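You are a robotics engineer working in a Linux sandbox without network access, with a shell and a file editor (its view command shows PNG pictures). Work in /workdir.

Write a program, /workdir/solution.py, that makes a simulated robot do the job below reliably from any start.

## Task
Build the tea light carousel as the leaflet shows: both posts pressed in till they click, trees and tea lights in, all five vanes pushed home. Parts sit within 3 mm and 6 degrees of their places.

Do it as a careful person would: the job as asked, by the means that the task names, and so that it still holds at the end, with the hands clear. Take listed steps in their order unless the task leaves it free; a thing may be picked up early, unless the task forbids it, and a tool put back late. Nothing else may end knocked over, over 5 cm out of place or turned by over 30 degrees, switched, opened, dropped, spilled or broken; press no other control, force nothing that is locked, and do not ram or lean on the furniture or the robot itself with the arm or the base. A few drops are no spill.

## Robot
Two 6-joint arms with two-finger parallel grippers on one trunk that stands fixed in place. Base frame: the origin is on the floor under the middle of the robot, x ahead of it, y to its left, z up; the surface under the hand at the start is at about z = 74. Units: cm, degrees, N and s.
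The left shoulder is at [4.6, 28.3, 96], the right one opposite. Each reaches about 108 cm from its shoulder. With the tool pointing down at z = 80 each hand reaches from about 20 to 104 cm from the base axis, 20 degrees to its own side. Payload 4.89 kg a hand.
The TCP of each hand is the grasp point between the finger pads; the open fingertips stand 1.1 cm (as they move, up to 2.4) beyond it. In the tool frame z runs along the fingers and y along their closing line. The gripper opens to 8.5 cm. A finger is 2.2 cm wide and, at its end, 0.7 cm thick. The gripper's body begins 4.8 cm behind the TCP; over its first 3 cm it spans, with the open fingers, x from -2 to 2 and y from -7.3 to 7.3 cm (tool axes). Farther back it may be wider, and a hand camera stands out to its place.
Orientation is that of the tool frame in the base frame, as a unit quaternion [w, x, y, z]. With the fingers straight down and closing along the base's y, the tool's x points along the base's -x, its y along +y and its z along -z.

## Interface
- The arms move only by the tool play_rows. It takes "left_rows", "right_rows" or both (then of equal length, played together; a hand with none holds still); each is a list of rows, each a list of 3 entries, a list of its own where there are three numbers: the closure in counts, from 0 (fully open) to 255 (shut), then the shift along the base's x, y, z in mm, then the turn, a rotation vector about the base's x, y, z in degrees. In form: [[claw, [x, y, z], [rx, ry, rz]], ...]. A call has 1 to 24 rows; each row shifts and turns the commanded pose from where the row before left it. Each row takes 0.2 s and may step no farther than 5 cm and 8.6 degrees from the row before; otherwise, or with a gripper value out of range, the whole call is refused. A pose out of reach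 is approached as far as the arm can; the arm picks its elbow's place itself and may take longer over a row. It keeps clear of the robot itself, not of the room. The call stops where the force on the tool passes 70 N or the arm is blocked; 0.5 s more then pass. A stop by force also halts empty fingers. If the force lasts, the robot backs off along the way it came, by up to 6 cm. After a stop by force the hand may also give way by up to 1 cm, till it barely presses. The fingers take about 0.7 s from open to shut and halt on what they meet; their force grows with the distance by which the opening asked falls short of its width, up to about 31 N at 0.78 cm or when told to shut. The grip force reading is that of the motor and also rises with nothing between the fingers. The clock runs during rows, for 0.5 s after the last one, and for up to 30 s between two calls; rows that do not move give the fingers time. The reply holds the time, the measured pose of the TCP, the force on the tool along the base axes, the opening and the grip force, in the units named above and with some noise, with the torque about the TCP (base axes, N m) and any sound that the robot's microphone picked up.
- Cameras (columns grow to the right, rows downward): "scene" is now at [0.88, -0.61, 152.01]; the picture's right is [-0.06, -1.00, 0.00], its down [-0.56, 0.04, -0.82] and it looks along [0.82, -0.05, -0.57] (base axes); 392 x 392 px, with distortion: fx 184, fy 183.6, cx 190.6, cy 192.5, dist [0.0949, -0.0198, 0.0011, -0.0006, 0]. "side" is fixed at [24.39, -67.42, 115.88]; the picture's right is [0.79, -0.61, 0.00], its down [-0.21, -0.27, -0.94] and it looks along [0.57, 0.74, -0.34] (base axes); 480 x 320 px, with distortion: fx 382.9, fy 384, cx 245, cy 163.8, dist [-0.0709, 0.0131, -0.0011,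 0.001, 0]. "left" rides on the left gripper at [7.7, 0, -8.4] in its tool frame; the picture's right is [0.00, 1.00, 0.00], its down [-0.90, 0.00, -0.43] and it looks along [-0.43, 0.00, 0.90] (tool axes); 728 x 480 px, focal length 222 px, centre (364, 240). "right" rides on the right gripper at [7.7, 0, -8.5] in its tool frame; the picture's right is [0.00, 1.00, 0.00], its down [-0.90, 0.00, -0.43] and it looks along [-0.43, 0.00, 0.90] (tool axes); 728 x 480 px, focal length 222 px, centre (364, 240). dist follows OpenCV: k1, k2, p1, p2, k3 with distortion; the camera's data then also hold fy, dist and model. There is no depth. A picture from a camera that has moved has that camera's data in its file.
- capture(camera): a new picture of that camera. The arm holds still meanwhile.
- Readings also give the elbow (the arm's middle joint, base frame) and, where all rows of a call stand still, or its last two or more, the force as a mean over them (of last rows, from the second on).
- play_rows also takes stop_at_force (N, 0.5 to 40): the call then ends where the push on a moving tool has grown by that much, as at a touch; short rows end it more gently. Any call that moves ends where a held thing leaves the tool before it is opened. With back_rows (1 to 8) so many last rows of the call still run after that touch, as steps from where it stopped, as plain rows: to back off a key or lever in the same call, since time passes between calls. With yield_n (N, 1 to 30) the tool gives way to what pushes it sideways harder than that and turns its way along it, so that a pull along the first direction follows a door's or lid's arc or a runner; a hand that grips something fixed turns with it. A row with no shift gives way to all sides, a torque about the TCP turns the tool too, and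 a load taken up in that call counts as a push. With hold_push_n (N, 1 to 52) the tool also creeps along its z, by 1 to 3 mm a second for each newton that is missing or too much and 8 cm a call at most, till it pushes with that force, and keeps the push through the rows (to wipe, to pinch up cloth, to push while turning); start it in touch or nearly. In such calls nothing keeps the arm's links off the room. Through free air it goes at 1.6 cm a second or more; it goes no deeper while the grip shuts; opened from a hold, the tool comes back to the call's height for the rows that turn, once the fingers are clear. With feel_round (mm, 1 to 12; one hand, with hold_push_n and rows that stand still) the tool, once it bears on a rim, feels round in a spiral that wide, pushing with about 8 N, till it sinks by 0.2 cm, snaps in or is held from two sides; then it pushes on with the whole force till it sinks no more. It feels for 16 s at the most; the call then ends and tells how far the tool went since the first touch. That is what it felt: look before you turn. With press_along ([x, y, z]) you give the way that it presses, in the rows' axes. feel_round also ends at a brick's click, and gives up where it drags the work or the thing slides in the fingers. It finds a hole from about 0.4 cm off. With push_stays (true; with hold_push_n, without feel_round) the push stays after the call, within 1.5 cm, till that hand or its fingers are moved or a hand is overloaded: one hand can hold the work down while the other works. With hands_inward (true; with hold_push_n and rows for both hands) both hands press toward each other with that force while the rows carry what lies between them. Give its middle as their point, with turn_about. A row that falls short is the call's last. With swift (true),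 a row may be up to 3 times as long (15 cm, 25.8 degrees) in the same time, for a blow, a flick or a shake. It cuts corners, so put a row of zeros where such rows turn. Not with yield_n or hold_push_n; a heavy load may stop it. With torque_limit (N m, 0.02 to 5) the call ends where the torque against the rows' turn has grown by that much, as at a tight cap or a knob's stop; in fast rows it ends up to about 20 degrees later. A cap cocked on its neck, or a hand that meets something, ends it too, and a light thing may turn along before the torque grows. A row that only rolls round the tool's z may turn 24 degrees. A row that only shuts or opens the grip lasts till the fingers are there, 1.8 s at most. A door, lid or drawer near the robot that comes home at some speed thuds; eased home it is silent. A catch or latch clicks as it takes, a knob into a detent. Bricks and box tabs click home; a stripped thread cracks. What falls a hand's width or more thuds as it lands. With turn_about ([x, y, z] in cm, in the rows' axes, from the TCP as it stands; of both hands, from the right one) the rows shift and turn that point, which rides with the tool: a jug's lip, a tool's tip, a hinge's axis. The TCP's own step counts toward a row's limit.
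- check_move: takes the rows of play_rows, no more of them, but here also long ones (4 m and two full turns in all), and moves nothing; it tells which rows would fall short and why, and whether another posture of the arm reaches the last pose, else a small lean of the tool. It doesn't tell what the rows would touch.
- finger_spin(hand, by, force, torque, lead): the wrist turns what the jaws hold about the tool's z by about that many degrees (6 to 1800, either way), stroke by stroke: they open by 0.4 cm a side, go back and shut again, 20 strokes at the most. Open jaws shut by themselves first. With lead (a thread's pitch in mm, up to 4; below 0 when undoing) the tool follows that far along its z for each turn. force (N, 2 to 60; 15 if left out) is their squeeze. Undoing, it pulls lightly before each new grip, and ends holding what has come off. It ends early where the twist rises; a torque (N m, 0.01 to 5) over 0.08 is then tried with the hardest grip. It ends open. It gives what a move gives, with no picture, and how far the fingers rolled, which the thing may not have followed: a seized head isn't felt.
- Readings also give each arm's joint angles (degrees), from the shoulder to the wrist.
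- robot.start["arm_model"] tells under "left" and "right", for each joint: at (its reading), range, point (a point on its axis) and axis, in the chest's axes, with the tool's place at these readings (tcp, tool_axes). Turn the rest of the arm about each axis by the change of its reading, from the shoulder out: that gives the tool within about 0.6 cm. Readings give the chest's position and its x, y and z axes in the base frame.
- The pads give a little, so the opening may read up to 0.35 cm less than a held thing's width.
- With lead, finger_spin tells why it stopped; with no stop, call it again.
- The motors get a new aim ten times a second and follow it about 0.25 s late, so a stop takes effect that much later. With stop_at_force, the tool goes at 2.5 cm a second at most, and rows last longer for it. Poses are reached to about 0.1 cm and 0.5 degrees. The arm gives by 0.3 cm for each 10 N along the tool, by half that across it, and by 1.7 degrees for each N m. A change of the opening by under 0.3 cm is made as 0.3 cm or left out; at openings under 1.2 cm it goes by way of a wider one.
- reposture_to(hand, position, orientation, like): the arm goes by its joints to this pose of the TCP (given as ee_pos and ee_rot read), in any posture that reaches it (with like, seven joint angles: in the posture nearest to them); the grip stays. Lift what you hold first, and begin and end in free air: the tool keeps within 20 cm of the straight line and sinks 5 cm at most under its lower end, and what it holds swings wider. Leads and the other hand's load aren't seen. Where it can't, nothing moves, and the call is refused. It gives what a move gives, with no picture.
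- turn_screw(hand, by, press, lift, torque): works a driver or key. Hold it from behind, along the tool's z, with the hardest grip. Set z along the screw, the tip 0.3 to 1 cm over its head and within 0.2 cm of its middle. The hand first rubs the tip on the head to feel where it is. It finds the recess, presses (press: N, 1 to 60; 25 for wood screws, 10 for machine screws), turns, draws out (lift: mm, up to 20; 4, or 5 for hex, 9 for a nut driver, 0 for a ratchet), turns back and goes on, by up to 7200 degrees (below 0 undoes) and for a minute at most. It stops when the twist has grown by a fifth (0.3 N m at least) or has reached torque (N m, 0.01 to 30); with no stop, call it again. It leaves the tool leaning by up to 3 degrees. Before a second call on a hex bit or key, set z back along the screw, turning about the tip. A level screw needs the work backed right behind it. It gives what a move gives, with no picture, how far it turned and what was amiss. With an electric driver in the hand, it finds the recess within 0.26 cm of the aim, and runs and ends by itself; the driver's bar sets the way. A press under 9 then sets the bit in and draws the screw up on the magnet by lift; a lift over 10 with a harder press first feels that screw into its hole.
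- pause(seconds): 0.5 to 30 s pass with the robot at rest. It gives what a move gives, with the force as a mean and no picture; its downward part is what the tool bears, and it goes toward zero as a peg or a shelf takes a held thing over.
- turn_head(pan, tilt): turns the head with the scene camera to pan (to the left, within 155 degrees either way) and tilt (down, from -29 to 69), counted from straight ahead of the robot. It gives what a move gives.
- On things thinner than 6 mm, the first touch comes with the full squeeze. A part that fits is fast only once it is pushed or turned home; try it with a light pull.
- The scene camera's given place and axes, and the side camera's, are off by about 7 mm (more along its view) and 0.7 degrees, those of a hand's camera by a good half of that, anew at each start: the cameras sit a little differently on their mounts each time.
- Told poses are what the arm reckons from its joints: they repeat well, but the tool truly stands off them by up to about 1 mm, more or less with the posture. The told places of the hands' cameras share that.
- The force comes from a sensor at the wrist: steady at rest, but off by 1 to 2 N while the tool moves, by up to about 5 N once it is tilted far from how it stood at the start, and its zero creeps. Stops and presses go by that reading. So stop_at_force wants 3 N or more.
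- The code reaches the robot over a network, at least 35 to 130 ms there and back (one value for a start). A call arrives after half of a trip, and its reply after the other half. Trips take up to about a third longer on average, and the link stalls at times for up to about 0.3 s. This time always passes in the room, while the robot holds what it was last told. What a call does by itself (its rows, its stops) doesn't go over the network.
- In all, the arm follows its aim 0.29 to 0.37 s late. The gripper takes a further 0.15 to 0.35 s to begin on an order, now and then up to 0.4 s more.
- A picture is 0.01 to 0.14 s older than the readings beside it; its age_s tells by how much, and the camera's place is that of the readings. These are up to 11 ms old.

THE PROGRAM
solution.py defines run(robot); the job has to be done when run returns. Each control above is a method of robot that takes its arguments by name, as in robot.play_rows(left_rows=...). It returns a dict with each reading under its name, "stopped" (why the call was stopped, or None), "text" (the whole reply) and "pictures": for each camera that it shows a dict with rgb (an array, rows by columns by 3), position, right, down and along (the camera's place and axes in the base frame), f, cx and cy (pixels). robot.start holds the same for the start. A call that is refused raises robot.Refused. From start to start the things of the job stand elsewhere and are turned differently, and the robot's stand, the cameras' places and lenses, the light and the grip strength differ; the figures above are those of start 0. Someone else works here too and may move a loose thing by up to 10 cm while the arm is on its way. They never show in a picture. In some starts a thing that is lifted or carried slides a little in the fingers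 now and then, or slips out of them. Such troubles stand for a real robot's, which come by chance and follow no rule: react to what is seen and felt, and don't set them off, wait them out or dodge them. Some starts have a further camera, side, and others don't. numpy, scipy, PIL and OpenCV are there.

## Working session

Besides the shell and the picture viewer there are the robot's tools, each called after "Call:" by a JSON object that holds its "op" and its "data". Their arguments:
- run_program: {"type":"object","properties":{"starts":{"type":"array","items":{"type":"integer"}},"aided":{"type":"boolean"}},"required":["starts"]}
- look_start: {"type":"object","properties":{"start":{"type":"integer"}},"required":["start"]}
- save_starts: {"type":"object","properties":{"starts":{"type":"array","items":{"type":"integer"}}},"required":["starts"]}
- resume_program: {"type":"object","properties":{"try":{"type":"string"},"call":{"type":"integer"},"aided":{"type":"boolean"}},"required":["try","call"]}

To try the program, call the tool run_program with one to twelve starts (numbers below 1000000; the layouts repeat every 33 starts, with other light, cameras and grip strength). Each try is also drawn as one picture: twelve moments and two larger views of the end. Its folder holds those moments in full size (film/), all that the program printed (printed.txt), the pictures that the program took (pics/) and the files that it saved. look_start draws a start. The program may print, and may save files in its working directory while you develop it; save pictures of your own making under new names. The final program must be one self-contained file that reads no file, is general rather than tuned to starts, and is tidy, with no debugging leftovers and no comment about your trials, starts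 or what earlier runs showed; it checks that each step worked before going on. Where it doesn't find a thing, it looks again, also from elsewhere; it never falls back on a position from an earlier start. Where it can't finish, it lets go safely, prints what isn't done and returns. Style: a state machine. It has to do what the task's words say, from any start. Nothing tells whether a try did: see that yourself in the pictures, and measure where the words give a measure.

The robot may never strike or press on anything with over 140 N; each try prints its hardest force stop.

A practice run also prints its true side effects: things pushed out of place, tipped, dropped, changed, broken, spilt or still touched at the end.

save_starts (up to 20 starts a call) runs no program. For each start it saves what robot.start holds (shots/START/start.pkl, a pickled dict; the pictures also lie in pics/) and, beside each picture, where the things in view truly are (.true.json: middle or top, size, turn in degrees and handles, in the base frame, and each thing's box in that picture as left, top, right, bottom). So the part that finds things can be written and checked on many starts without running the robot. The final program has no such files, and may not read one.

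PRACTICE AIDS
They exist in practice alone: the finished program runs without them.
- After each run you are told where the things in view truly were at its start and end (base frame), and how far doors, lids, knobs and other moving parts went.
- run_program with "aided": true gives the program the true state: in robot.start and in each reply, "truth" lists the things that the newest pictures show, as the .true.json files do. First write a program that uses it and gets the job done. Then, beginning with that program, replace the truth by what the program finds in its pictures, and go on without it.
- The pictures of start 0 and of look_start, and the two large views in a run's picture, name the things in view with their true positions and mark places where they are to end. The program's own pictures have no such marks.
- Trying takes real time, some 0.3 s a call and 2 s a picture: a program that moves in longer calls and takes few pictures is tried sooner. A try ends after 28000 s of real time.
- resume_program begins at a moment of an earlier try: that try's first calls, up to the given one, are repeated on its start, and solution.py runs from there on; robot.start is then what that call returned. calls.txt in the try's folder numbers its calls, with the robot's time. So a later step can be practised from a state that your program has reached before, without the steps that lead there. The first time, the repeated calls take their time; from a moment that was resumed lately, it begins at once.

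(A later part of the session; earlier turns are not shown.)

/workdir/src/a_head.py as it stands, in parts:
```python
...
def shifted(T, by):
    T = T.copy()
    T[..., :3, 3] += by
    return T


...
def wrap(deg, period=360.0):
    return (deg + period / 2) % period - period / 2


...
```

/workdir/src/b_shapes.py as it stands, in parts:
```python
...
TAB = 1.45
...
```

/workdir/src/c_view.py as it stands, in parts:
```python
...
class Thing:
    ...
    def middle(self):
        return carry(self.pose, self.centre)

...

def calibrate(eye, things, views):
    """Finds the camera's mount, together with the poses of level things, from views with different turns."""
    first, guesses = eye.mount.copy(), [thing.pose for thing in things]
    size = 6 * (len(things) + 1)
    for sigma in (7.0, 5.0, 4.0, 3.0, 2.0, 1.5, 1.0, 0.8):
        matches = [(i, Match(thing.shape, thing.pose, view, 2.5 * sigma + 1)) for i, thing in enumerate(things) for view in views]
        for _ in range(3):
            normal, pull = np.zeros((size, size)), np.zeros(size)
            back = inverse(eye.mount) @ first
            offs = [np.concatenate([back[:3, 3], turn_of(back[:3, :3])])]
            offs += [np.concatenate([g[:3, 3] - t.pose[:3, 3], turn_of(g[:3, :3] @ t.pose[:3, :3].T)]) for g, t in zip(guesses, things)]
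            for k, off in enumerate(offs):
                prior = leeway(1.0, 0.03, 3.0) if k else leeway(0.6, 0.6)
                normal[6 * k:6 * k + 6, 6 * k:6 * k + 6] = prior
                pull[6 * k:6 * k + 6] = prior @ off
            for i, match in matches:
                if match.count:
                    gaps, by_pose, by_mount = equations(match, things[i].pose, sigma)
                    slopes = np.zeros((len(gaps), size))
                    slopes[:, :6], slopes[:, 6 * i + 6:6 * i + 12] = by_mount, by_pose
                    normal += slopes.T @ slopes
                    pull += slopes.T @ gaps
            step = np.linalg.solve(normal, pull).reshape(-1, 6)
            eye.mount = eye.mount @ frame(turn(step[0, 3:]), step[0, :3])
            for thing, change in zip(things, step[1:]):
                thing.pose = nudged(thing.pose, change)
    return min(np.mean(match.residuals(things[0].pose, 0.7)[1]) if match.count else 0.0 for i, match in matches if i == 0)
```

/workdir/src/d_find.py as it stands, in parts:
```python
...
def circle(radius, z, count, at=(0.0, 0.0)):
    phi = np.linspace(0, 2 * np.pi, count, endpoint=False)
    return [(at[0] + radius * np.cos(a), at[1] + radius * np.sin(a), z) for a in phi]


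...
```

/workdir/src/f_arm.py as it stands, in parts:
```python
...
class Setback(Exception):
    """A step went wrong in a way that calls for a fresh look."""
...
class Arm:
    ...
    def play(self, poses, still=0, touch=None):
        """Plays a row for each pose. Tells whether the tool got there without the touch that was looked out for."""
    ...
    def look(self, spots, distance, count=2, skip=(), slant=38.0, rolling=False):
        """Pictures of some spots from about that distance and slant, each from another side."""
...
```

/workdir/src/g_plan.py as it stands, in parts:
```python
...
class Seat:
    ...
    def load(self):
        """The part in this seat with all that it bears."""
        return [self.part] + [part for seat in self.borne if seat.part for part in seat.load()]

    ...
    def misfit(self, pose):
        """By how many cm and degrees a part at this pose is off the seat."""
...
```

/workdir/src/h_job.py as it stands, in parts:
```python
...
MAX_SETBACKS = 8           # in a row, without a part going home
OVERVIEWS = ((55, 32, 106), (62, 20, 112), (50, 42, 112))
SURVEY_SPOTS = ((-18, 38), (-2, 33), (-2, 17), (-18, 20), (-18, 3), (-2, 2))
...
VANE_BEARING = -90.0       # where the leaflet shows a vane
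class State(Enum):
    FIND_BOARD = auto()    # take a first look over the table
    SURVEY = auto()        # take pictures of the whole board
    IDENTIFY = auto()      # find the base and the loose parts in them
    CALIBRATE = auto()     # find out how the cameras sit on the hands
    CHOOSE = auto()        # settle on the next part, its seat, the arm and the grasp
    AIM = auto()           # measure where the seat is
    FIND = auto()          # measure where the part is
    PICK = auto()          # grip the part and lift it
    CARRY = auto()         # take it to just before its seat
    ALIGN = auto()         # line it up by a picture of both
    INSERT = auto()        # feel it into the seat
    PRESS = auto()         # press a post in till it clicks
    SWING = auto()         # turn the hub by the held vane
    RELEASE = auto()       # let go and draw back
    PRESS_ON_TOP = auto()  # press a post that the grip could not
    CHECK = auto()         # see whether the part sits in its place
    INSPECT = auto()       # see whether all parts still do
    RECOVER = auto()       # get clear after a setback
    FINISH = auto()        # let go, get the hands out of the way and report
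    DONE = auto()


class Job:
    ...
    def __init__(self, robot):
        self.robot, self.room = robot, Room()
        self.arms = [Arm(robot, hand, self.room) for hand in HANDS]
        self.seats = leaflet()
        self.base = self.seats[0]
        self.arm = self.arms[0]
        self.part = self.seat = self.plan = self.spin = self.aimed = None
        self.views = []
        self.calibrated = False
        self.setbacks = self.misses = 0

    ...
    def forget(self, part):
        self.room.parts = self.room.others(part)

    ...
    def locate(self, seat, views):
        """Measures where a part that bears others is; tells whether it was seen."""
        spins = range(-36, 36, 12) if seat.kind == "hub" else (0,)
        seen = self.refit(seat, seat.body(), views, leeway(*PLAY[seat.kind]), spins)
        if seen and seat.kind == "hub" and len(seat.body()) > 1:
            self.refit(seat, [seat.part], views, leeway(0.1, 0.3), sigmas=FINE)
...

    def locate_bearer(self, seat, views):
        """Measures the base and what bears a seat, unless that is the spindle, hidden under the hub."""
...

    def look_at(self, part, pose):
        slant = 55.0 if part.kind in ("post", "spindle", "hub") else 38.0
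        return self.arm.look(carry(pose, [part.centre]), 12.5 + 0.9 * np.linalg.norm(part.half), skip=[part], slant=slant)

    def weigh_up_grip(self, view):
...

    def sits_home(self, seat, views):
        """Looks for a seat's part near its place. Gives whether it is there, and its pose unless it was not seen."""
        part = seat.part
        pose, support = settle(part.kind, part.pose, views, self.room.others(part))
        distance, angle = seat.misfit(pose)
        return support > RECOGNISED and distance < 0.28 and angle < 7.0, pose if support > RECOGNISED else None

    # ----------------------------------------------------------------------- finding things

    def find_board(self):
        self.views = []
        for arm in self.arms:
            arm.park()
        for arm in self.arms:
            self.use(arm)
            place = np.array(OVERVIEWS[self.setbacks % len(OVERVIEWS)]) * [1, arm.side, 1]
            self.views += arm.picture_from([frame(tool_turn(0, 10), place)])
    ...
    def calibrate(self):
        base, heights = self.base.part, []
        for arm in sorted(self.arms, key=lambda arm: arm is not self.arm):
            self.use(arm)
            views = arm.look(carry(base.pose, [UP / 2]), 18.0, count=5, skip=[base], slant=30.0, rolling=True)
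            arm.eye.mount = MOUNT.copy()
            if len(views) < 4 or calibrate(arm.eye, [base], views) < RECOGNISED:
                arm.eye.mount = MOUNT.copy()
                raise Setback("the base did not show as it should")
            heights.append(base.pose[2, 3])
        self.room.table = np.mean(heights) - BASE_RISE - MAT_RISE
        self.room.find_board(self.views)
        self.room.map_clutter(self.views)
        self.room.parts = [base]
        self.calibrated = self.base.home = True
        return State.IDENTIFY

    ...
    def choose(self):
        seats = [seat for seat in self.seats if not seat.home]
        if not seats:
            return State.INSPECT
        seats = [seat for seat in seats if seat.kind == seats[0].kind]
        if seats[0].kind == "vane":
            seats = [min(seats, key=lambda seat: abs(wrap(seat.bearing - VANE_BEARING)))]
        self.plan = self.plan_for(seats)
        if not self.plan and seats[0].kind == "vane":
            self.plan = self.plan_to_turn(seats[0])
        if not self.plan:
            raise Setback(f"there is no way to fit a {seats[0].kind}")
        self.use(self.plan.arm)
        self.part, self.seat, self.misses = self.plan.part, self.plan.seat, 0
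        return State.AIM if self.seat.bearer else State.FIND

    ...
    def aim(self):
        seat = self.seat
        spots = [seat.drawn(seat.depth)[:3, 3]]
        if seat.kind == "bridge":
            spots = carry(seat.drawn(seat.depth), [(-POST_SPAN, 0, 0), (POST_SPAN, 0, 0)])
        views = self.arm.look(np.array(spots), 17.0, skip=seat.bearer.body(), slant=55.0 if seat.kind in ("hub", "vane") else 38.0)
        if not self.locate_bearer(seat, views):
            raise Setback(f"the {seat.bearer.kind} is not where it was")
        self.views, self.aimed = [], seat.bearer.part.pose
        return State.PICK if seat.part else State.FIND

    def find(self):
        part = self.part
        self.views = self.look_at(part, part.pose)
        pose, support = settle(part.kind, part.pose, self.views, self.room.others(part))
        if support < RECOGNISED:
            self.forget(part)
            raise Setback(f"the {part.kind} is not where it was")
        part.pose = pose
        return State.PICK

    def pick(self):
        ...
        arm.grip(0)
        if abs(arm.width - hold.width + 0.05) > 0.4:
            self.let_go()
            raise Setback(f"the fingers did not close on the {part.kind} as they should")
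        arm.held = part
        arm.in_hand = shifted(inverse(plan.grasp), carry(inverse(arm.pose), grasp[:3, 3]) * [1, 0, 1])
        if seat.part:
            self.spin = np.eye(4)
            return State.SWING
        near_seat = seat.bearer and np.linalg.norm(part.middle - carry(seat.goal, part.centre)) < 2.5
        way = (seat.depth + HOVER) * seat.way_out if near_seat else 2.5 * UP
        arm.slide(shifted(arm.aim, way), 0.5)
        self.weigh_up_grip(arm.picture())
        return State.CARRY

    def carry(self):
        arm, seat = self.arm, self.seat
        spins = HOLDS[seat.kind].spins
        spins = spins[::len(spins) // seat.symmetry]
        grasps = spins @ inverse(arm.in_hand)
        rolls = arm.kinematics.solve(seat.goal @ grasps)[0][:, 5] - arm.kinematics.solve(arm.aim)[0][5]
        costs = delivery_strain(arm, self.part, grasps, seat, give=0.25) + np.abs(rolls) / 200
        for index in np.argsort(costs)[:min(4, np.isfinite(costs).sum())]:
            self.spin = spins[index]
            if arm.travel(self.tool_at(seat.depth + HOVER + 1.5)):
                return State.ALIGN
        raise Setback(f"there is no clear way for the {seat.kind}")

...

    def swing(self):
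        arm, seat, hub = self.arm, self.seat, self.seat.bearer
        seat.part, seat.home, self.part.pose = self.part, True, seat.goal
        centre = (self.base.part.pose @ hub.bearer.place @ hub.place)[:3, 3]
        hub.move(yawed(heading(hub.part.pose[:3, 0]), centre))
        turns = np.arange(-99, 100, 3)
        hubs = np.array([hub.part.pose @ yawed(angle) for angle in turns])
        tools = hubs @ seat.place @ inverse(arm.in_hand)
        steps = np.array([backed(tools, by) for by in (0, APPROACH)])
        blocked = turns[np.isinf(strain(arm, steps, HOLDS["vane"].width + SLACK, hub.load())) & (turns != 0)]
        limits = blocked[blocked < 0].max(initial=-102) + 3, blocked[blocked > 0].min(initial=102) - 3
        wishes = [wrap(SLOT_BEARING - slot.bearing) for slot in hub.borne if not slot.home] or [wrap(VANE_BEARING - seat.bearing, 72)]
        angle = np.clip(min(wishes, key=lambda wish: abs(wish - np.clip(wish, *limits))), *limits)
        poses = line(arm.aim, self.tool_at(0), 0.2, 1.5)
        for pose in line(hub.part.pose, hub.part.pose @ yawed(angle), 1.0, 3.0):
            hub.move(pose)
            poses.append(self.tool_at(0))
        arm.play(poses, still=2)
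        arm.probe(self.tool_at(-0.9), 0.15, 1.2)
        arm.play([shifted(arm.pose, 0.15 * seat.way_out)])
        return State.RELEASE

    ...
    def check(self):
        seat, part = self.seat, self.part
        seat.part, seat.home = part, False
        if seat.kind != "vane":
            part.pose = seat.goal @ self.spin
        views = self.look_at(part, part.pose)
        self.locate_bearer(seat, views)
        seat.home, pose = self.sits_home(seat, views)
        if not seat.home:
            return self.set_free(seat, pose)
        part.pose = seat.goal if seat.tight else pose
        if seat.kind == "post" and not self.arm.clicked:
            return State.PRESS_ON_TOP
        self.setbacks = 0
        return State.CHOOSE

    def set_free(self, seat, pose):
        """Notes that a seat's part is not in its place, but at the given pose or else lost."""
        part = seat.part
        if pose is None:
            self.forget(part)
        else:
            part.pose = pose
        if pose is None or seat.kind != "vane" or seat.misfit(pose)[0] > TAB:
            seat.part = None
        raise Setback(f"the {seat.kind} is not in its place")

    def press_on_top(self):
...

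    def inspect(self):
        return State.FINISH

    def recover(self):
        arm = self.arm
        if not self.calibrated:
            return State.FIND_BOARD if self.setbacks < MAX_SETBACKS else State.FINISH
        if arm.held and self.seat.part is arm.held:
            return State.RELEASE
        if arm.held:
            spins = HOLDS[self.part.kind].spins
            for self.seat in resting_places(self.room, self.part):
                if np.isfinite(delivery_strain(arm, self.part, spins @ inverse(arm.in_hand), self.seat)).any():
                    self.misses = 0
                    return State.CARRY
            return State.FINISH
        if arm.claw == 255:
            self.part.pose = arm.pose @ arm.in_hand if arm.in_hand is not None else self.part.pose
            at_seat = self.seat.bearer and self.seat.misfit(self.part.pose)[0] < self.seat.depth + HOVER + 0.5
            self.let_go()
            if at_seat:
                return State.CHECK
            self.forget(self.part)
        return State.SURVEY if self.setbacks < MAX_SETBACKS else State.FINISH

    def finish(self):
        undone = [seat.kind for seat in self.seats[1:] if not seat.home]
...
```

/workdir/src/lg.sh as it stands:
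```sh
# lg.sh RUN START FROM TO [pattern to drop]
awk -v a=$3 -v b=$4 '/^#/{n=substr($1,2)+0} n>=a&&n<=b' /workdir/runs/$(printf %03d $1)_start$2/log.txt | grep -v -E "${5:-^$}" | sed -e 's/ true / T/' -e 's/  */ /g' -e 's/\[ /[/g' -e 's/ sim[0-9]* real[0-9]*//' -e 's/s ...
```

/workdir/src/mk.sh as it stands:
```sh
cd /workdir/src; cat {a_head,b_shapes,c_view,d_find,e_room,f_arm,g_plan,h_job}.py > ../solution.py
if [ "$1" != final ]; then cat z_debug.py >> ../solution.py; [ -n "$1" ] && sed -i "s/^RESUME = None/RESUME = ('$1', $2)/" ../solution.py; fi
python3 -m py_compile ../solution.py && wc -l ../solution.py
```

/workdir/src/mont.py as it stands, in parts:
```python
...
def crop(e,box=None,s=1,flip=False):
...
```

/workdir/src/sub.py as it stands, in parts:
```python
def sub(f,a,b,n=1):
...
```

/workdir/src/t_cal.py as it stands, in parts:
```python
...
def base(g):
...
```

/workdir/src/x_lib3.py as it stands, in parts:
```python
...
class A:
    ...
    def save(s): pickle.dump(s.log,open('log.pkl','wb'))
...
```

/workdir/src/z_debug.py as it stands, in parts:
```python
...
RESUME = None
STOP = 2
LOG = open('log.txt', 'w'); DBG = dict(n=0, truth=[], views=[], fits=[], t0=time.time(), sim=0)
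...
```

```bash
cd /workdir/src; ls ../runs/032_start33 | grep -v '^v' ; bash lg.sh 32 33 0 9999 '^    #' 150 | tail -48
```

```text
calls.txt
dbg.pkl
film
film.png
log.txt
pics
printed.txt
solution.py
 f24 settle vane v[522, 524] s0.79 [80.61 -4.32 92.77] t32.6 y-127 d[-0.06 -0.11 -0.03] r2.6 T[80.6 -4.3 92.8] t33 y-127.0
#524 CHOOSE  plan right vane [89.78 -31.41 75.75] -> [84.45 -0.96 93.36] cost 1.0 pitch 6
#524 AIM  f25 best base+3 v[526, 528] s0.79 [83.9 -0.07 76.35] t0.3 y1 d[0.03 -0.08 0.01] r0.1 T[83.9 0. 76.4] t0 y-90.0
 f26 best hub+2 v[526, 528] s0.67 [83.82 -0.14 93.33] t7.5 y89 d[0. -0.05 -0. ] r0.5 T[83.8 -0.1 93.4] t5 y90.0
 f27 best hub v[526, 528] s0.71 [83.84 -0.09 93.33] t7.2 y89 d[0.02 0.06 -0.01] r0.3 T[83.8 -0.1 93.4] t5 y90.0
#528 FIND  f28 settle vane v[530, 532] s0.86 [89.72 -31.53 75.75] t1.1 y0 d[-0.06 -0.12 0. ] r1.6 T[89.7 -31.5 75.7] t0 y0.0
#532 PICK  f29 fit vane v[534] s0.88 [89.76 -31.53 75.75] t1.0 y1 d[0.04 0. -0. ] r0.6 T[89.7 -31.5 75.7] t0 y0.0
 f30 fit vane v[530, 532, 534] s0.86 [89.73 -31.53 75.75] t1.0 y1 d[0.01 0. -0. ] r0.2 T[89.7 -31.5 75.7] t0 y0.0
 f31 fit vane v[538] s0.67 [89.76 -31.55 78.24] t1.3 y1 d[-0.04 0.01 -0.02] r0.4 T[89.7 -31.5 78.3] t1 y0.0
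#538 CARRY #539 ALIGN  f32 fit vane v[541] s0.75 [88.23 -6.43 93.58] t37.0 y-55 d[0.01 -0.01 -0. ] r0.2 T[88.2 -6.4 93.6] t35 y-56.0
 f33 best hub+2 v[541] s0.63 [83.72 -0.15 93.32] t7.4 y89 d[-0.11 -0.07 -0. ] r0.3 T[83.8 -0.1 93.4] t5 y90.0
 target [87.5 -7.53 95.09] way [0.58 -0.82 0.03]
#541 INSERT #554 SWING #560 RELEASE #563 CHECK  f34 best base+3 v[565, 567] s0.70 [83.87 -0.01 76.38] t0.3 y1 d[-0.03 0.06 0.04] r0.1 T[83.9 0. 76.4] 
 f35 best hub+3 v[565, 567] s0.66 [83.8 0.18 93.28] t7.3 y14 d[-0.14 0.16 -0.11] r7.3 T[83.7 0.2 93.4] t5 y15.0
 f36 best hub v[565, 567] s0.64 [83.8 0.23 93.33] t7.1 y14 d[0. 0.05 0.05] r0.2 T[83.7 0.2 93.4] t5 y15.0
 f37 settle vane v[565, 567] s0.79 [80.39 -3.92 93.19] t35.4 y-130 d[-0.04 -0.13 -0.09] r2.8 T[80.3 -3.9 93.3] t35 y-130.0
#567 CHOOSE  plan right vane [89.76 -24.44 75.79] -> [84.4 -0.75 93.46] cost 1.1 pitch 6
#567 AIM  f38 best base+3 v[569, 571] s0.72 [83.95 0.05 76.28] t0.3 y1 d[0.08 0.06 -0.1 ] r0.5 T[83.9 0. 76.4] t0 y-90.0
 f39 best hub+3 v[569, 571] s0.63 [83.82 0.19 93.31] t7.2 y15 d[-0.05 -0.1 0.08] r1.0 T[83.7 0.2 93.4] t5 y15.0
 f40 best hub v[569, 571] s0.60 [83.84 0.19 93.36] t6.9 y15 d[0.01 -0. 0.05] r0.3 T[83.7 0.2 93.4] t5 y15.0
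#571 FIND  f41 settle vane v[573, 575] s0.88 [89.75 -24.5 75.7 ] t0.7 y1 d[-0.01 -0.06 -0.08] r4.4 T[89.7 -24.5 75.7] t0 y0.0
#575 PICK  f42 fit vane v[577] s0.88 [89.75 -24.53 75.71] t0.7 y1 d[-0. -0.03 0. ] r0.6 T[89.7 -24.5 75.7] t0 y0.0
 f43 fit vane v[573, 575, 577] s0.87 [89.75 -24.51 75.7 ] t0.6 y1 d[-0. -0.01 -0. ] r0.2 T[89.7 -24.5 75.7] t0 y0.0
 f44 fit vane v[581] s0.71 [89.74 -24.51 78.16] t0.5 y1 d[-0.05 -0.02 0.02] r0.4 T[89.7 -24.5 78.2] t0 y1.0
#581 CARRY #582 ALIGN  f45 fit vane v[584] s0.79 [87.96 -6.31 94.19] t33.2 y-57 d[0.01 -0. -0.01] r0.2 T[87.9 -6.3 94.3] t34 y-58.0
 f46 best hub+3 v[584] s0.61 [83.78 0.13 93.34] t7.0 y15 d[-0.05 -0.06 -0.01] r0.3 T[83.7 0.2 93.4] t5 y15.0
 target [87.24 -7.26 95.8 ] way [0.53 -0.84 0.11]
#584 INSERT #598 SWING #603 RELEASE #606 CHECK  f47 best base+3 v[608, 610] s0.72 [83.9 -0. 76.35] t0.3 y1 d[-0.05 -0.05 0.07] r0.2 T[83.9 0.1 76.4] t
 f48 best hub+4 v[608, 610] s0.61 [83.86 0.22 93.2 ] t3.8 y-58 d[-0.1 0.18 -0.16] r3.8 T[83.8 0.3 93.4] t3 y-57.0
 f49 best hub v[608, 610] s0.58 [83.87 0.25 93.32] t3.7 y-58 d[0.01 0.03 0.12] r0.1 T[83.8 0.3 93.4] t3 y-57.0
 f50 settle vane v[608, 610] s0.81 [80.43 -3.89 93.29] t32.1 y-130 d[-0.06 -0.12 -0.12] r3.2 T[80.4 -3.8 93.4] t32 y-131.0
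#610 CHOOSE  plan right vane [89.78 -17.47 75.77] -> [84.47 -0.72 93.39] cost 1.1 pitch 6
#610 AIM  f51 best base+3 v[612, 614] s0.73 [83.96 0.02 76.28] t0.3 y0 d[0.06 0.03 -0.07] r0.3 T[83.9 0.1 76.4] t0 y-90.0
 f52 best hub+4 v[612, 614] s0.58 [83.88 0.2 93.22] t3.7 y-58 d[-0.04 -0.08 -0.03] r0.6 T[83.8 0.3 93.4] t3 y-57.0
 f53 best hub v[612, 614] s0.56 [83.9 0.22 93.33] t3.4 y-58 d[0.02 0.02 0.12] r0.3 T[83.8 0.3 93.4] t3 y-57.0
#614 FIND  f54 settle vane v[616, 619] s0.89 [89.75 -17.55 75.74] t0.2 y1 d[-0.04 -0.08 -0.03] r2.6 T[89.7 -17.5 75.7] t0 y0.0
#619 PICK  f55 fit vane v[621] s0.89 [89.76 -17.52 75.73] t0.5 y1 d[0.01 0.03 -0. ] r0.6 T[89.7 -17.5 75.7] t0 y0.0
 f56 fit vane v[616, 619, 621] s0.89 [89.75 -17.54 75.72] t0.2 y1 d[0.01 0.02 -0.01] r0.1 T[89.7 -17.5 75.7] t0 y0.0
 f57 fit vane v[625] s0.83 [89.68 -17.64 78.21] t0.4 y2 d[-0.09 -0.04 -0.01] r0.8 T[89.6 -17.6 78.3] t0 y2.0
#625 CARRY #626 ALIGN  f58 fit vane v[628] s0.79 [88. -6.31 93.8 ] t30.3 y-57 d[0. 0. -0.] r0.4 T[88. -6.3 93.9] t30 y-58.0
 f59 best hub+4 v[628] s0.43 [83.85 0.17 93.31] t3.4 y-58 d[-0.05 -0.06 -0.02] r0.7 T[83.8 0.3 93.4] t3 y-57.0
 target [87.48 -7.24 95.51] way [0.53 -0.84 0.06]
#628 INSERT #643 SWING #647 RELEASE #650 CHECK  f60 best base+3 v[652, 654] s0.71 [83.9 -0. 76.26] t0.2 y1 d[-0.06 -0.02 -0.02] r0.3 T[83.9 0.1 76.4] 
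 f61 best hub+5 v[652, 654] s0.60 [83.83 0.03 93.07] t1.0 y-91 d[-0.12 -0. -0.2 ] r2.0 T[83.8 0.1 93.4] t0 y-91.0
 f62 best hub v[652, 654] s0.54 [83.84 0.06 93.3 ] t0.9 y-91 d[0.01 0.03 0.22] r0.0 T[83.8 0.1 93.4] t0 y-91.0
 f63 settle vane v[652, 654] s0.70 [83.71 -5.32 93.17] t30.7 y-92 d[0. -0.14 -0.17] r3.4 T[83.7 -5.3 93.2] t30 y-92.0
#654 CHOOSE  plan right vane [83.7 -5.19 93.35] -> [83.81 -1.09 93.31] cost 1.1 pitch 6
#654 INSPECT #654 FINISH 
```

```bash
cd /workdir; ls runs/032_start33/*.png | grep -v '/v[0-9]'; ls runs/032_start33/film; nproc; free -g
```

```text
runs/032_start33/film.png
00_731s.png
01_771s.png
02_812s.png
03_858s.png
04_905s.png
05_953s.png
06_1063s.png
07_1119s.png
08_1179s.png
09_1246s.png
10_1316s.png
11_1317s.png
2
               total        used        free      shared  buff/cache   available
Mem:               3           0           3           0           0           3
Swap:              0           0           0
```

View /workdir/runs/032_start33/film.png

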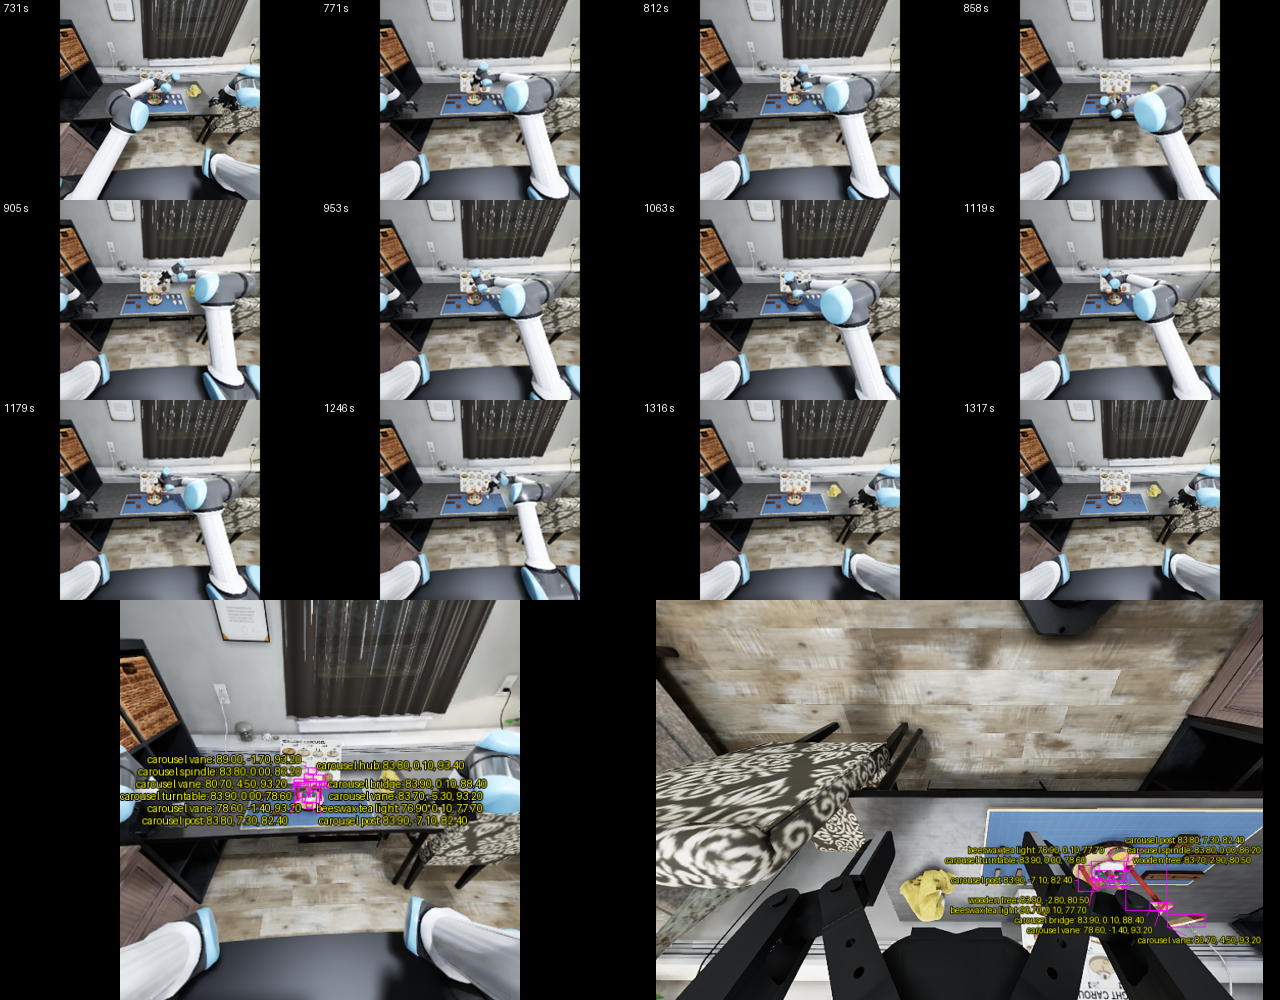

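```bash
cd /workdir; ls shots | head -50 | tr '\n' ' '; ls shots/0 shots/0/pics; python3 - <<'E'
import json,glob
f=sorted(glob.glob('shots/0/**/*.true.json',recursive=True))[0]
d=json.load(open(f))
print(type(d), d.keys() if isinstance(d,dict) else len(d))
L=d if isinstance(d,list) else d[list(d)[0]]
for t in L: print(t)
E
bash src/lg.sh 32 33 584 606 '^$' 250 | head -40
```

```text
0 1 10 11 12 13 14 15 16 17 18 19 2 20 21 22 23 24 25 26 27 28 29 3 30 31 4 5 6 7 8 9 shots/0:
pics
start.pkl

shots/0/pics:
000_left.json
000_left.png
000_left.true.json
000_right.json
000_right.png
000_right.true.json
000_scene.json
000_scene.png
000_scene.true.json
000_side.json
000_side.png
000_side.true.json
<class 'dict'> dict_keys(['time_s', 'things'])
#584 INSERT  #585 r 5 [87.37, -7.52, 95.86] [0.8, 1.58, -0.51] w 3.59 
 #586 r 3 [87.28, -7.34, 95.84] [1.05, 1.53, -0.78] w 3.59 
 #587 r 3 [87.19, -7.24, 95.84] [1.13, 1.79, -0.69] w 3.59 
 #588 r 3 [87.17, -7.15, 95.84] [1.09, 1.76, -0.84] w 3.59 
 #589 r 3 [87.02, -6.96, 95.79] [0.98, 1.59, -0.57] w 3.59 
 #590 r 3 [86.91, -6.89, 95.77] [0.71, 1.47, -0.79] w 3.59 
 #591 r 3 [86.94, -6.77, 95.78] [0.72, 1.48, -0.7] w 3.59 
 #592 r 3 [86.83, -6.66, 95.69] [0.64, 1.41, -0.62] w 3.59 
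 #593 r 3 [86.72, -6.55, 95.68] [0.77, 1.25, -0.58] w 3.59 
 #594 r 3 [86.62, -6.37, 95.66] [0.73, 1.37, -0.76] w 3.59 
 #595 r 3 [86.55, -6.25, 95.69] [0.94, 1.45, -0.78] w 3.59 
 #596 r 3 [86.44, -6.18, 95.6] [1.38, 1.4, -0.45] w 3.59 
 #597 r 3 [86.45, -6.08, 95.64] [1.32, 0.72, -0.26] w 3.59 
 #598 r 3 [86.3, -5.95, 95.64] [1.57, 0.23, -0.42] w 3.59 
#598 SWING  #599 r 24 [80.5, -5.91, 94.96] [1.2, 1.3, -0.5] w 3.59 
 #600 r 8 [78.82, -4.56, 94.9] [1.16, 1.05, 0.06] w 3.59 
 #601 r 3 [78.93, -4.55, 94.94] [1.04, 0.99, -0.51] w 3.59 
 #602 r 3 [78.95, -4.44, 94.92] [-0.7, -0.58, 0.38] w 3.59 
 #603 r 1 [78.77, -4.52, 94.94] [1.4, 1.0, -0.9] w 3.59 
#603 RELEASE #606 CHECK  f47 best base+3 v[608, 610] s0.72 [83.9 -0. 76.35] t0.3 y1 d[-0.05 -0.05 0.07] r0.2 T[83.9 0.1 76.4] t0 y-90.0
 f48 best hub+4 v[608, 610] s0.61 [83.86 0.22 93.2 ] t3.8 y-58 d[-0.1 0.18 -0.16] r3.8 T[83.8 0.3 93.4] t3 y-57.0
 f49 best hub v[608, 610] s0.58 [83.87 0.25 93.32] t3.7 y-58 d[0.01 0.03 0.12] r0.1 T[83.8 0.3 93.4] t3 y-57.0
 f50 settle vane v[608, 610] s0.81 [80.43 -3.89 93.29] t32.1 y-130 d[-0.06 -0.12 -0.12] r3.2 T[80.4 -3.8 93.4] t32 y-131.0Traceback (most recent call last):
  File "<stdin>", line 6, in <module>
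TypeError: 'float' object is not iterable
```

```bash
cd /workdir; python3 - <<'E'
import json,glob
d=json.load(open('shots/0/pics/000_scene.true.json'))
for t in d['things']:
    if 'vane' in t['name'] or 'hub' in t['name'] or 'base' in t['name'] or 'rack' in t['name']: print(t)
print([t['name'] for t in d['things']])
E
cat start0/pics/000_scene.json | head -c 1500; ls start0 start0/pics
```

```text
{'name': 'carousel hub', 'centre': [79.6, -14.5, 75.9], 'size': [5.1, 5.2, 2.0], 'yaw': -176.0, 'tilt': 0, 'foot_top_z': [74.9, 76.9], 'box': [202, 216, 212, 225]}
{'name': 'carousel vane', 'centre': [89.7, -17.5, 75.7], 'size': [8.2, 3.6, 0.3], 'yaw': 0.0, 'tilt': 0, 'foot_top_z': [75.6, 75.9], 'box': [206, 206, 212, 214]}
{'name': 'carousel vane', 'centre': [89.7, -24.5, 75.7], 'size': [8.2, 3.6, 0.3], 'yaw': 0.0, 'tilt': 0, 'foot_top_z': [75.6, 75.9], 'box': [216, 205, 223, 213]}
{'name': 'carousel vane', 'centre': [89.7, -31.5, 75.7], 'size': [8.2, 3.6, 0.3], 'yaw': 0.0, 'tilt': 0, 'foot_top_z': [75.6, 75.9], 'box': [227, 204, 234, 213]}
{'name': 'carousel vane', 'centre': [78.7, -24.5, 75.7], 'size': [8.2, 3.6, 0.3], 'yaw': 0.0, 'tilt': 0, 'foot_top_z': [75.6, 75.9], 'box': [219, 217, 227, 227]}
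{'name': 'carousel vane', 'centre': [78.7, -31.5, 75.7], 'size': [8.2, 3.6, 0.3], 'yaw': 0.0, 'tilt': 0, 'foot_top_z': [75.6, 75.9], 'box': [231, 216, 239, 226]}
['carousel turntable', 'wooden tree', 'beeswax tea light', 'wooden tree', 'beeswax tea light', 'carousel bridge', 'carousel spindle', 'carousel hub', 'carousel vane', 'carousel vane', 'carousel vane', 'carousel vane', 'carousel vane', 'carousel post', 'carousel post', 'carousel project board']
{"position": [0.88, -0.61, 152.01], "right": [-0.0635, -0.998, 0.0], "down": [-0.5648, 0.0359, -0.8245], "along": [0.8228, -0.0524, -0.5659], "f": 184.0, "cx": 190.6, "cy": 192.5, "fy": 183.6, "dist": [0.0949, -0.0198, 0.0011, -0.0006, 0], "model": "radial", "age_s": 0.114}start0:
pics

start0/pics:
000_left.json
000_left.png
000_right.json
000_right.png
000_scene.json
000_scene.png
000_side.json
000_side.png
```

```bash
cd /workdir; python3 - <<'E'
from PIL import Image
im=Image.open('start0/pics/000_side.png'); print(im.size)
im=im.crop((130,60,400,260)).resize((1350,1000),Image.LANCZOS); im.save('v/o.png')
E
```

```text
(480, 320)
```

View /workdir/v/o.png

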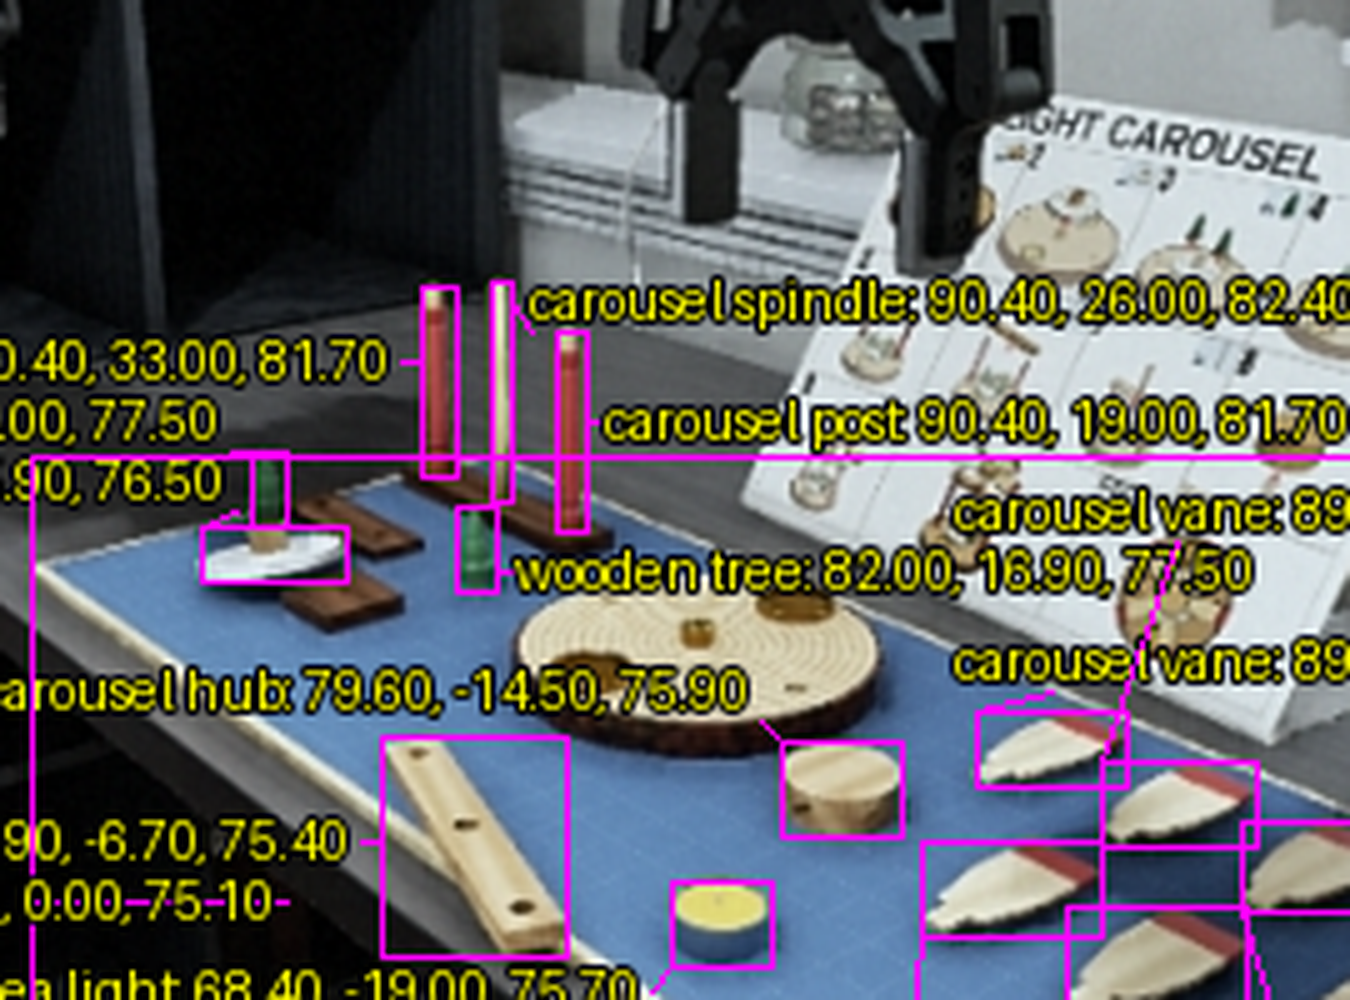

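```bash
cd /workdir; cat src/rep.py; python3 - <<'E'
from PIL import Image
ims=[Image.open('runs/032_start33/v%d.png'%n).crop((264,110,464,300)).resize((700,665),Image.LANCZOS) for n in (652,654)]
o=Image.new('RGB',(1400,665))
for i,im in enumerate(ims): o.paste(im,(700*i,0))
o.save('v/o.png')
E
```

```text
exec(open('/workdir/src/dev.py').read())
def folder(run,start): return '/workdir/runs/%03d_start%d'%(run,start)
_D={}
def dbg(run,start):
    if (run,start) not in _D: _D[run,start]=pickle.load(open(folder(run,start)+'/dbg.pkl','rb'))
    return _D[run,start]
def mkview(run,start,t):
    n,hand,tool,mount,width,f,centre,cast=t
    fs=glob.glob(folder(run,start)+'/v%03d.png'%n)
    v=View.__new__(View); v.eye=Eye(); v.eye.mount=mount; v.eye.cast=cast; v.tool,v.width,v.f,v.centre=tool,width,f,centre
    v.rgb=cv2.imread(fs[0])[:,:,::-1].astype(np.float32); v.n=n; return v
def getfit(run,start,i):
    f=dict(dbg(run,start)['fits'][i]); f['V']=[mkview(run,start,t) for t in f['views']]
    f['O']=[Thing(*o) for o in f['others']]; f['shape']=Group([Thing(*m) for m in f['members']]); return f
def tile(ims,cols):
    while len(ims)%cols: ims.append(ims[0]*0)
    return np.vstack([np.hstack(ims[i:i+cols]) for i in range(0,len(ims),cols)])
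def show(run,start,ids,out='/workdir/v/o.png',size=(420,340),cols=3,scale=None):
    ims=[]
    for i in ids:
        f=getfit(run,start,i)
        for v in f['V']: ims.append(overlay(v,[(f['shape'],f['pose'])],scale=scale,size=size,name='f%d v%d'%(i,v.n)))
    cv2.imwrite(out,tile(ims,min(cols,len(ims))))
if __name__=='__main__' and len(sys.argv)>3 and sys.argv[0].endswith('rep.py'): show(int(sys.argv[1]),int(sys.argv[2]),list(map(int,sys.argv[3:])))
```

View /workdir/v/o.png

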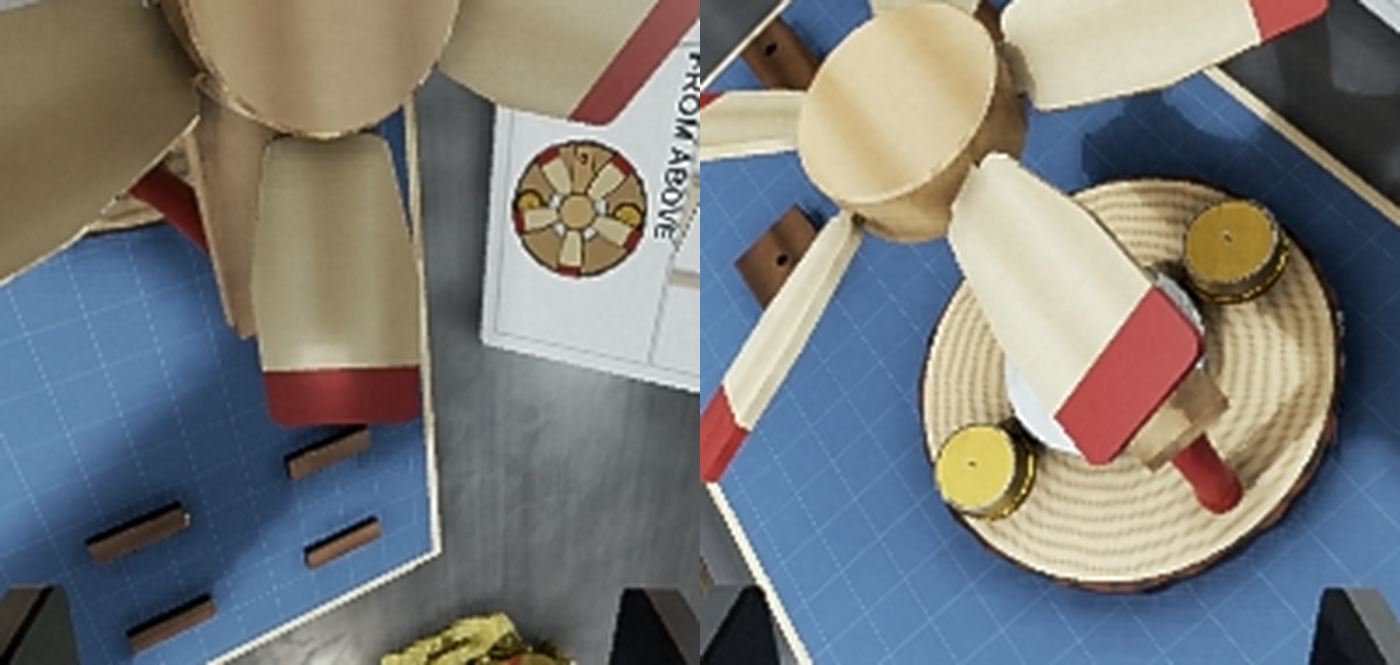

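```bash
cd /workdir/src; cat sub.py; python3 - <<'E'
from sub import sub
import re
f='h_job.py'
s=open(f).read()
s=s.replace('State.CARRY','State.TRANSPORT').replace('State.SWING','State.TURN_HUB').replace('def carry(self)','def transport(self)').replace('def swing(self)','def turn_hub(self)')
s=s.replace('    CARRY = auto()         #','    TRANSPORT = auto()     #').replace('    SWING = auto()         # turn the hub by the held vane','    TURN_HUB = auto()      # turn the hub by the held vane, and push that home')
s=s.replace('calibrate(arm.eye','fit_mount(arm.eye')
open(f,'w').write(s)
sub('c_view.py','def calibrate(eye, things, views):','def fit_mount(eye, things, views):')
sub('z_debug.py',"'SWING'","'TURN_HUB'")
sub(f,'''    def inspect(self):
        return State.FINISH
''','''    def inspect(self):
        arm, hub = self.arm, self.seats[-1].bearer
        fitted = [seat for seat in self.seats[1:] if seat.home]
        self.inspections += len(fitted) == len(self.seats) - 1
        low = arm.look(carry(self.base.part.pose, circle(4.0, 2.5, 4)), 24.0, skip=[self.base.part], slant=55.0)
        high = arm.look(hub.part.middle[None], 21.0, skip=hub.load(), slant=30.0) if hub.home else []
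        for seat in fitted:
            views = high if hub in (seat, seat.bearer) else low
            if seat is fitted[0] or seat is hub:
                self.locate(self.base, views)
            if seat.borne and seat.kind != "spindle":
                self.locate(seat, views)
            elif seat.kind in ("tree", "light", "vane") and not self.sits_home(seat, views)[0]:
                self.verify(seat)
        if not all(seat.home for seat in self.seats):
            return State.SURVEY
        if hub.part.tilt > 2.5:
            min(hub.borne, key=lambda seat: abs(wrap(seat.bearing - VANE_BEARING))).home = False
            return State.CHOOSE
        return State.FINISH
''')
sub(f,'''        seat, part = self.seat, self.part
        seat.part, seat.home = part, False
        if seat.kind != "vane":
            part.pose = seat.goal @ self.spin
        views = self.look_at(part, part.pose)
        self.locate_bearer(seat, views)
        seat.home, pose = self.sits_home(seat, views)
        if not seat.home:
            return self.set_free(seat, pose)
        part.pose = seat.goal if seat.tight else pose
        if seat.kind == "post" and not self.arm.clicked:
            return State.PRESS_ON_TOP
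        self.setbacks = 0
        return State.CHOOSE

    def set_free(self, seat, pose):
        """Notes that a seat's part is not in its place, but at the given pose or else lost."""
        part = seat.part
        if pose is None:
            self.forget(part)
        else:
            part.pose = pose
        if pose is None or seat.kind != "vane" or seat.misfit(pose)[0] > TAB:
            seat.part = None
        raise Setback(f"the {seat.kind} is not in its place")
''','''        seat = self.seat
        seat.part, self.part.pose = self.part, seat.goal
        if not self.verify(seat):
            raise Setback(f"the {seat.kind} is not in its place")
        if seat.kind == "post" and not self.arm.clicked:
            return State.PRESS_ON_TOP
        self.setbacks = 0
        return State.CHOOSE
''')
sub(f,'''    # ----------------------------------------------------------------------- finding things
''','''    def verify(self, seat):
        """Takes a close look at a seat's part, and tells whether it is home. If not, it is noted as loose or lost."""
        part = seat.part
        for farther in (0.0, 5.0):
            views = self.look_at(part, farther)
            self.locate_bearer(seat, views)
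            seat.home, pose = self.sits_home(seat, views)
            if seat.home:
                part.pose = seat.goal if seat.tight else pose
                return True
        if pose is None:
            self.forget(part)
        else:
            part.pose = pose
        if pose is None or seat.kind != "vane" or seat.misfit(pose)[0] > TAB:
            seat.part = None
        return False

    # ----------------------------------------------------------------------- finding things
''')
sub(f,'''    def look_at(self, part, pose):
        slant = 55.0 if part.kind in ("post", "spindle", "hub") else 38.0
        return self.arm.look(carry(pose, [part.centre]), 12.5 + 0.9 * np.linalg.norm(part.half), skip=[part], slant=slant)
''','''    def look_at(self, part, farther=0.0):
        slant = 55.0 if part.kind in ("post", "spindle", "hub") else 38.0
        return self.arm.look(part.middle[None], 12.5 + 0.9 * np.linalg.norm(part.half) + farther, skip=[part], slant=slant)
''')
sub(f,'self.look_at(part, part.pose)','self.look_at(part)')
sub(f,'self.setbacks = self.misses = 0','self.setbacks = self.misses = self.inspections = 0')
sub(f,'''            return State.INSPECT
        seats = [seat''','''            return State.INSPECT if self.inspections < MAX_INSPECTIONS else State.FINISH
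        seats = [seat''')
sub(f,'''OVERVIEWS = ''','''MAX_INSPECTIONS = 3        # of the finished carousel
OVERVIEWS = ''')
sub(f,'''            if at_seat:
                return State.CHECK
            self.forget(self.part)
''','''            if at_seat:
                return State.CHECK
            self.forget(self.part)
            if self.seats[2].home and self.setbacks < MAX_SETBACKS:
                return State.INSPECT
''')
sub(f,"arm.play([shifted(arm.pose, 0.15 * seat.way_out)])","arm.play([shifted(arm.pose, 0.04 * seat.way_out)])")
E
sed -i 's/^STOP = 2/STOP = 5/' z_debug.py; bash mk.sh 031_start33 433
```

```text
def sub(f,a,b,n=1):
    f='/workdir/src/'+f; s=open(f).read(); assert s.count(a)>=1,(f,a); open(f,'w').write(s.replace(a,b,n))
2096 ../solution.py
```

Call:
{"op": "resume_program", "data": {"try": "031_start33", "call": 433, "aided": true}}

```text
start 33: the program ran to its end; ended at 2281 s after 754 calls; force stops 0; side effects: none; picture: runs/033_start33/film.png
truly, at the start (base frame, cm): carousel turntable middle [73.7, 25.9, 76.5], turned 100.0 degrees; wooden tree middle [78.0, 34.0, 77.5], turned 178.0 degrees; beeswax tea light middle [68.4, -19.0, 75.7], turned -90.0 degrees; wooden tree middle [82.0, 16.9, 77.5], turned 5.0 degrees; beeswax tea light middle [75.2, -38.1, 75.4], turned 61.0 degrees; carousel bridge middle [64.9, -6.7, 75.4], turned -107.0 degrees; carousel spindle middle [90.4, 26.0, 82.4], turned -90.0 degrees; carousel hub middle [79.6, -14.5, 75.9], turned -176.0 degrees; carousel vane middle [89.7, -17.5, 75.7], turned 0.0 degrees; carousel vane middle [89.7, -24.5, 75.7], turned 0.0 degrees; carousel vane middle [89.7, -31.5, 75.7], turned 0.0 degrees; carousel vane middle [78.7,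 -24.5, 75.7], turned 0.0 degrees; carousel vane middle [78.7, -31.5, 75.7], turned 0.0 degrees; carousel post middle [90.4, 33.0, 81.7], turned -90.0 degrees; carousel post middle [90.4, 19.0, 81.7], turned -90.0 degrees; carousel project board middle [80.4, 0.0, 75.1], turned -90.0 degrees
truly, at the end (base frame, cm): carousel turntable middle [83.8, 0.1, 78.6], turned 91.0 degrees; wooden tree middle [83.8, -2.8, 80.5], turned 137.0 degrees; beeswax tea light middle [90.7, 0.1, 77.7], turned -77.0 degrees; wooden tree middle [83.8, 3.0, 80.5], turned -8.0 degrees; beeswax tea light middle [76.9, 0.2, 77.7], turned 110.0 degrees; carousel bridge middle [83.8, 0.2, 88.4], turned -90.0 degrees; carousel spindle middle [83.9, 0.1, 86.2], turned -158.0 degrees; carousel hub middle [83.8, 0.1, 93.4], turned 53.0 degrees; carousel vane middle [88.8, -1.8, 93.2], turned -21.0 degrees; carousel vane middle [83.6, -5.3, 93.2], turned -93.0 degrees; carousel vane middle [78.6, -1.5, 93.2], turned -162.0 degrees; carousel vane middle [80.7, 4.7, 93.1], turned 123.0 degrees; carousel vane middle [87.2, 4.4, 93.2], turned 51.0 degrees; carousel post middle [83.8, -7.1, 82.4], turned -116.0 degrees; carousel post middle [83.8, 7.3, 82.4], turned -106.0 degrees
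miss vane; miss vane; miss vane; miss vane; miss vane; miss vane; miss vane; miss vane; INSERT: the vane does not go in
miss vane; miss vane; miss vane; miss vane; miss vane; miss vane; miss vane; miss vane; INSERT: the vane does not go in
miss vane; miss vane; miss vane; miss vane; miss vane; miss vane; miss vane; miss vane; INSERT: the vane does not go in
miss vane; miss vane; the carousel is built
calls 1187 sim 2281 real 2255
```

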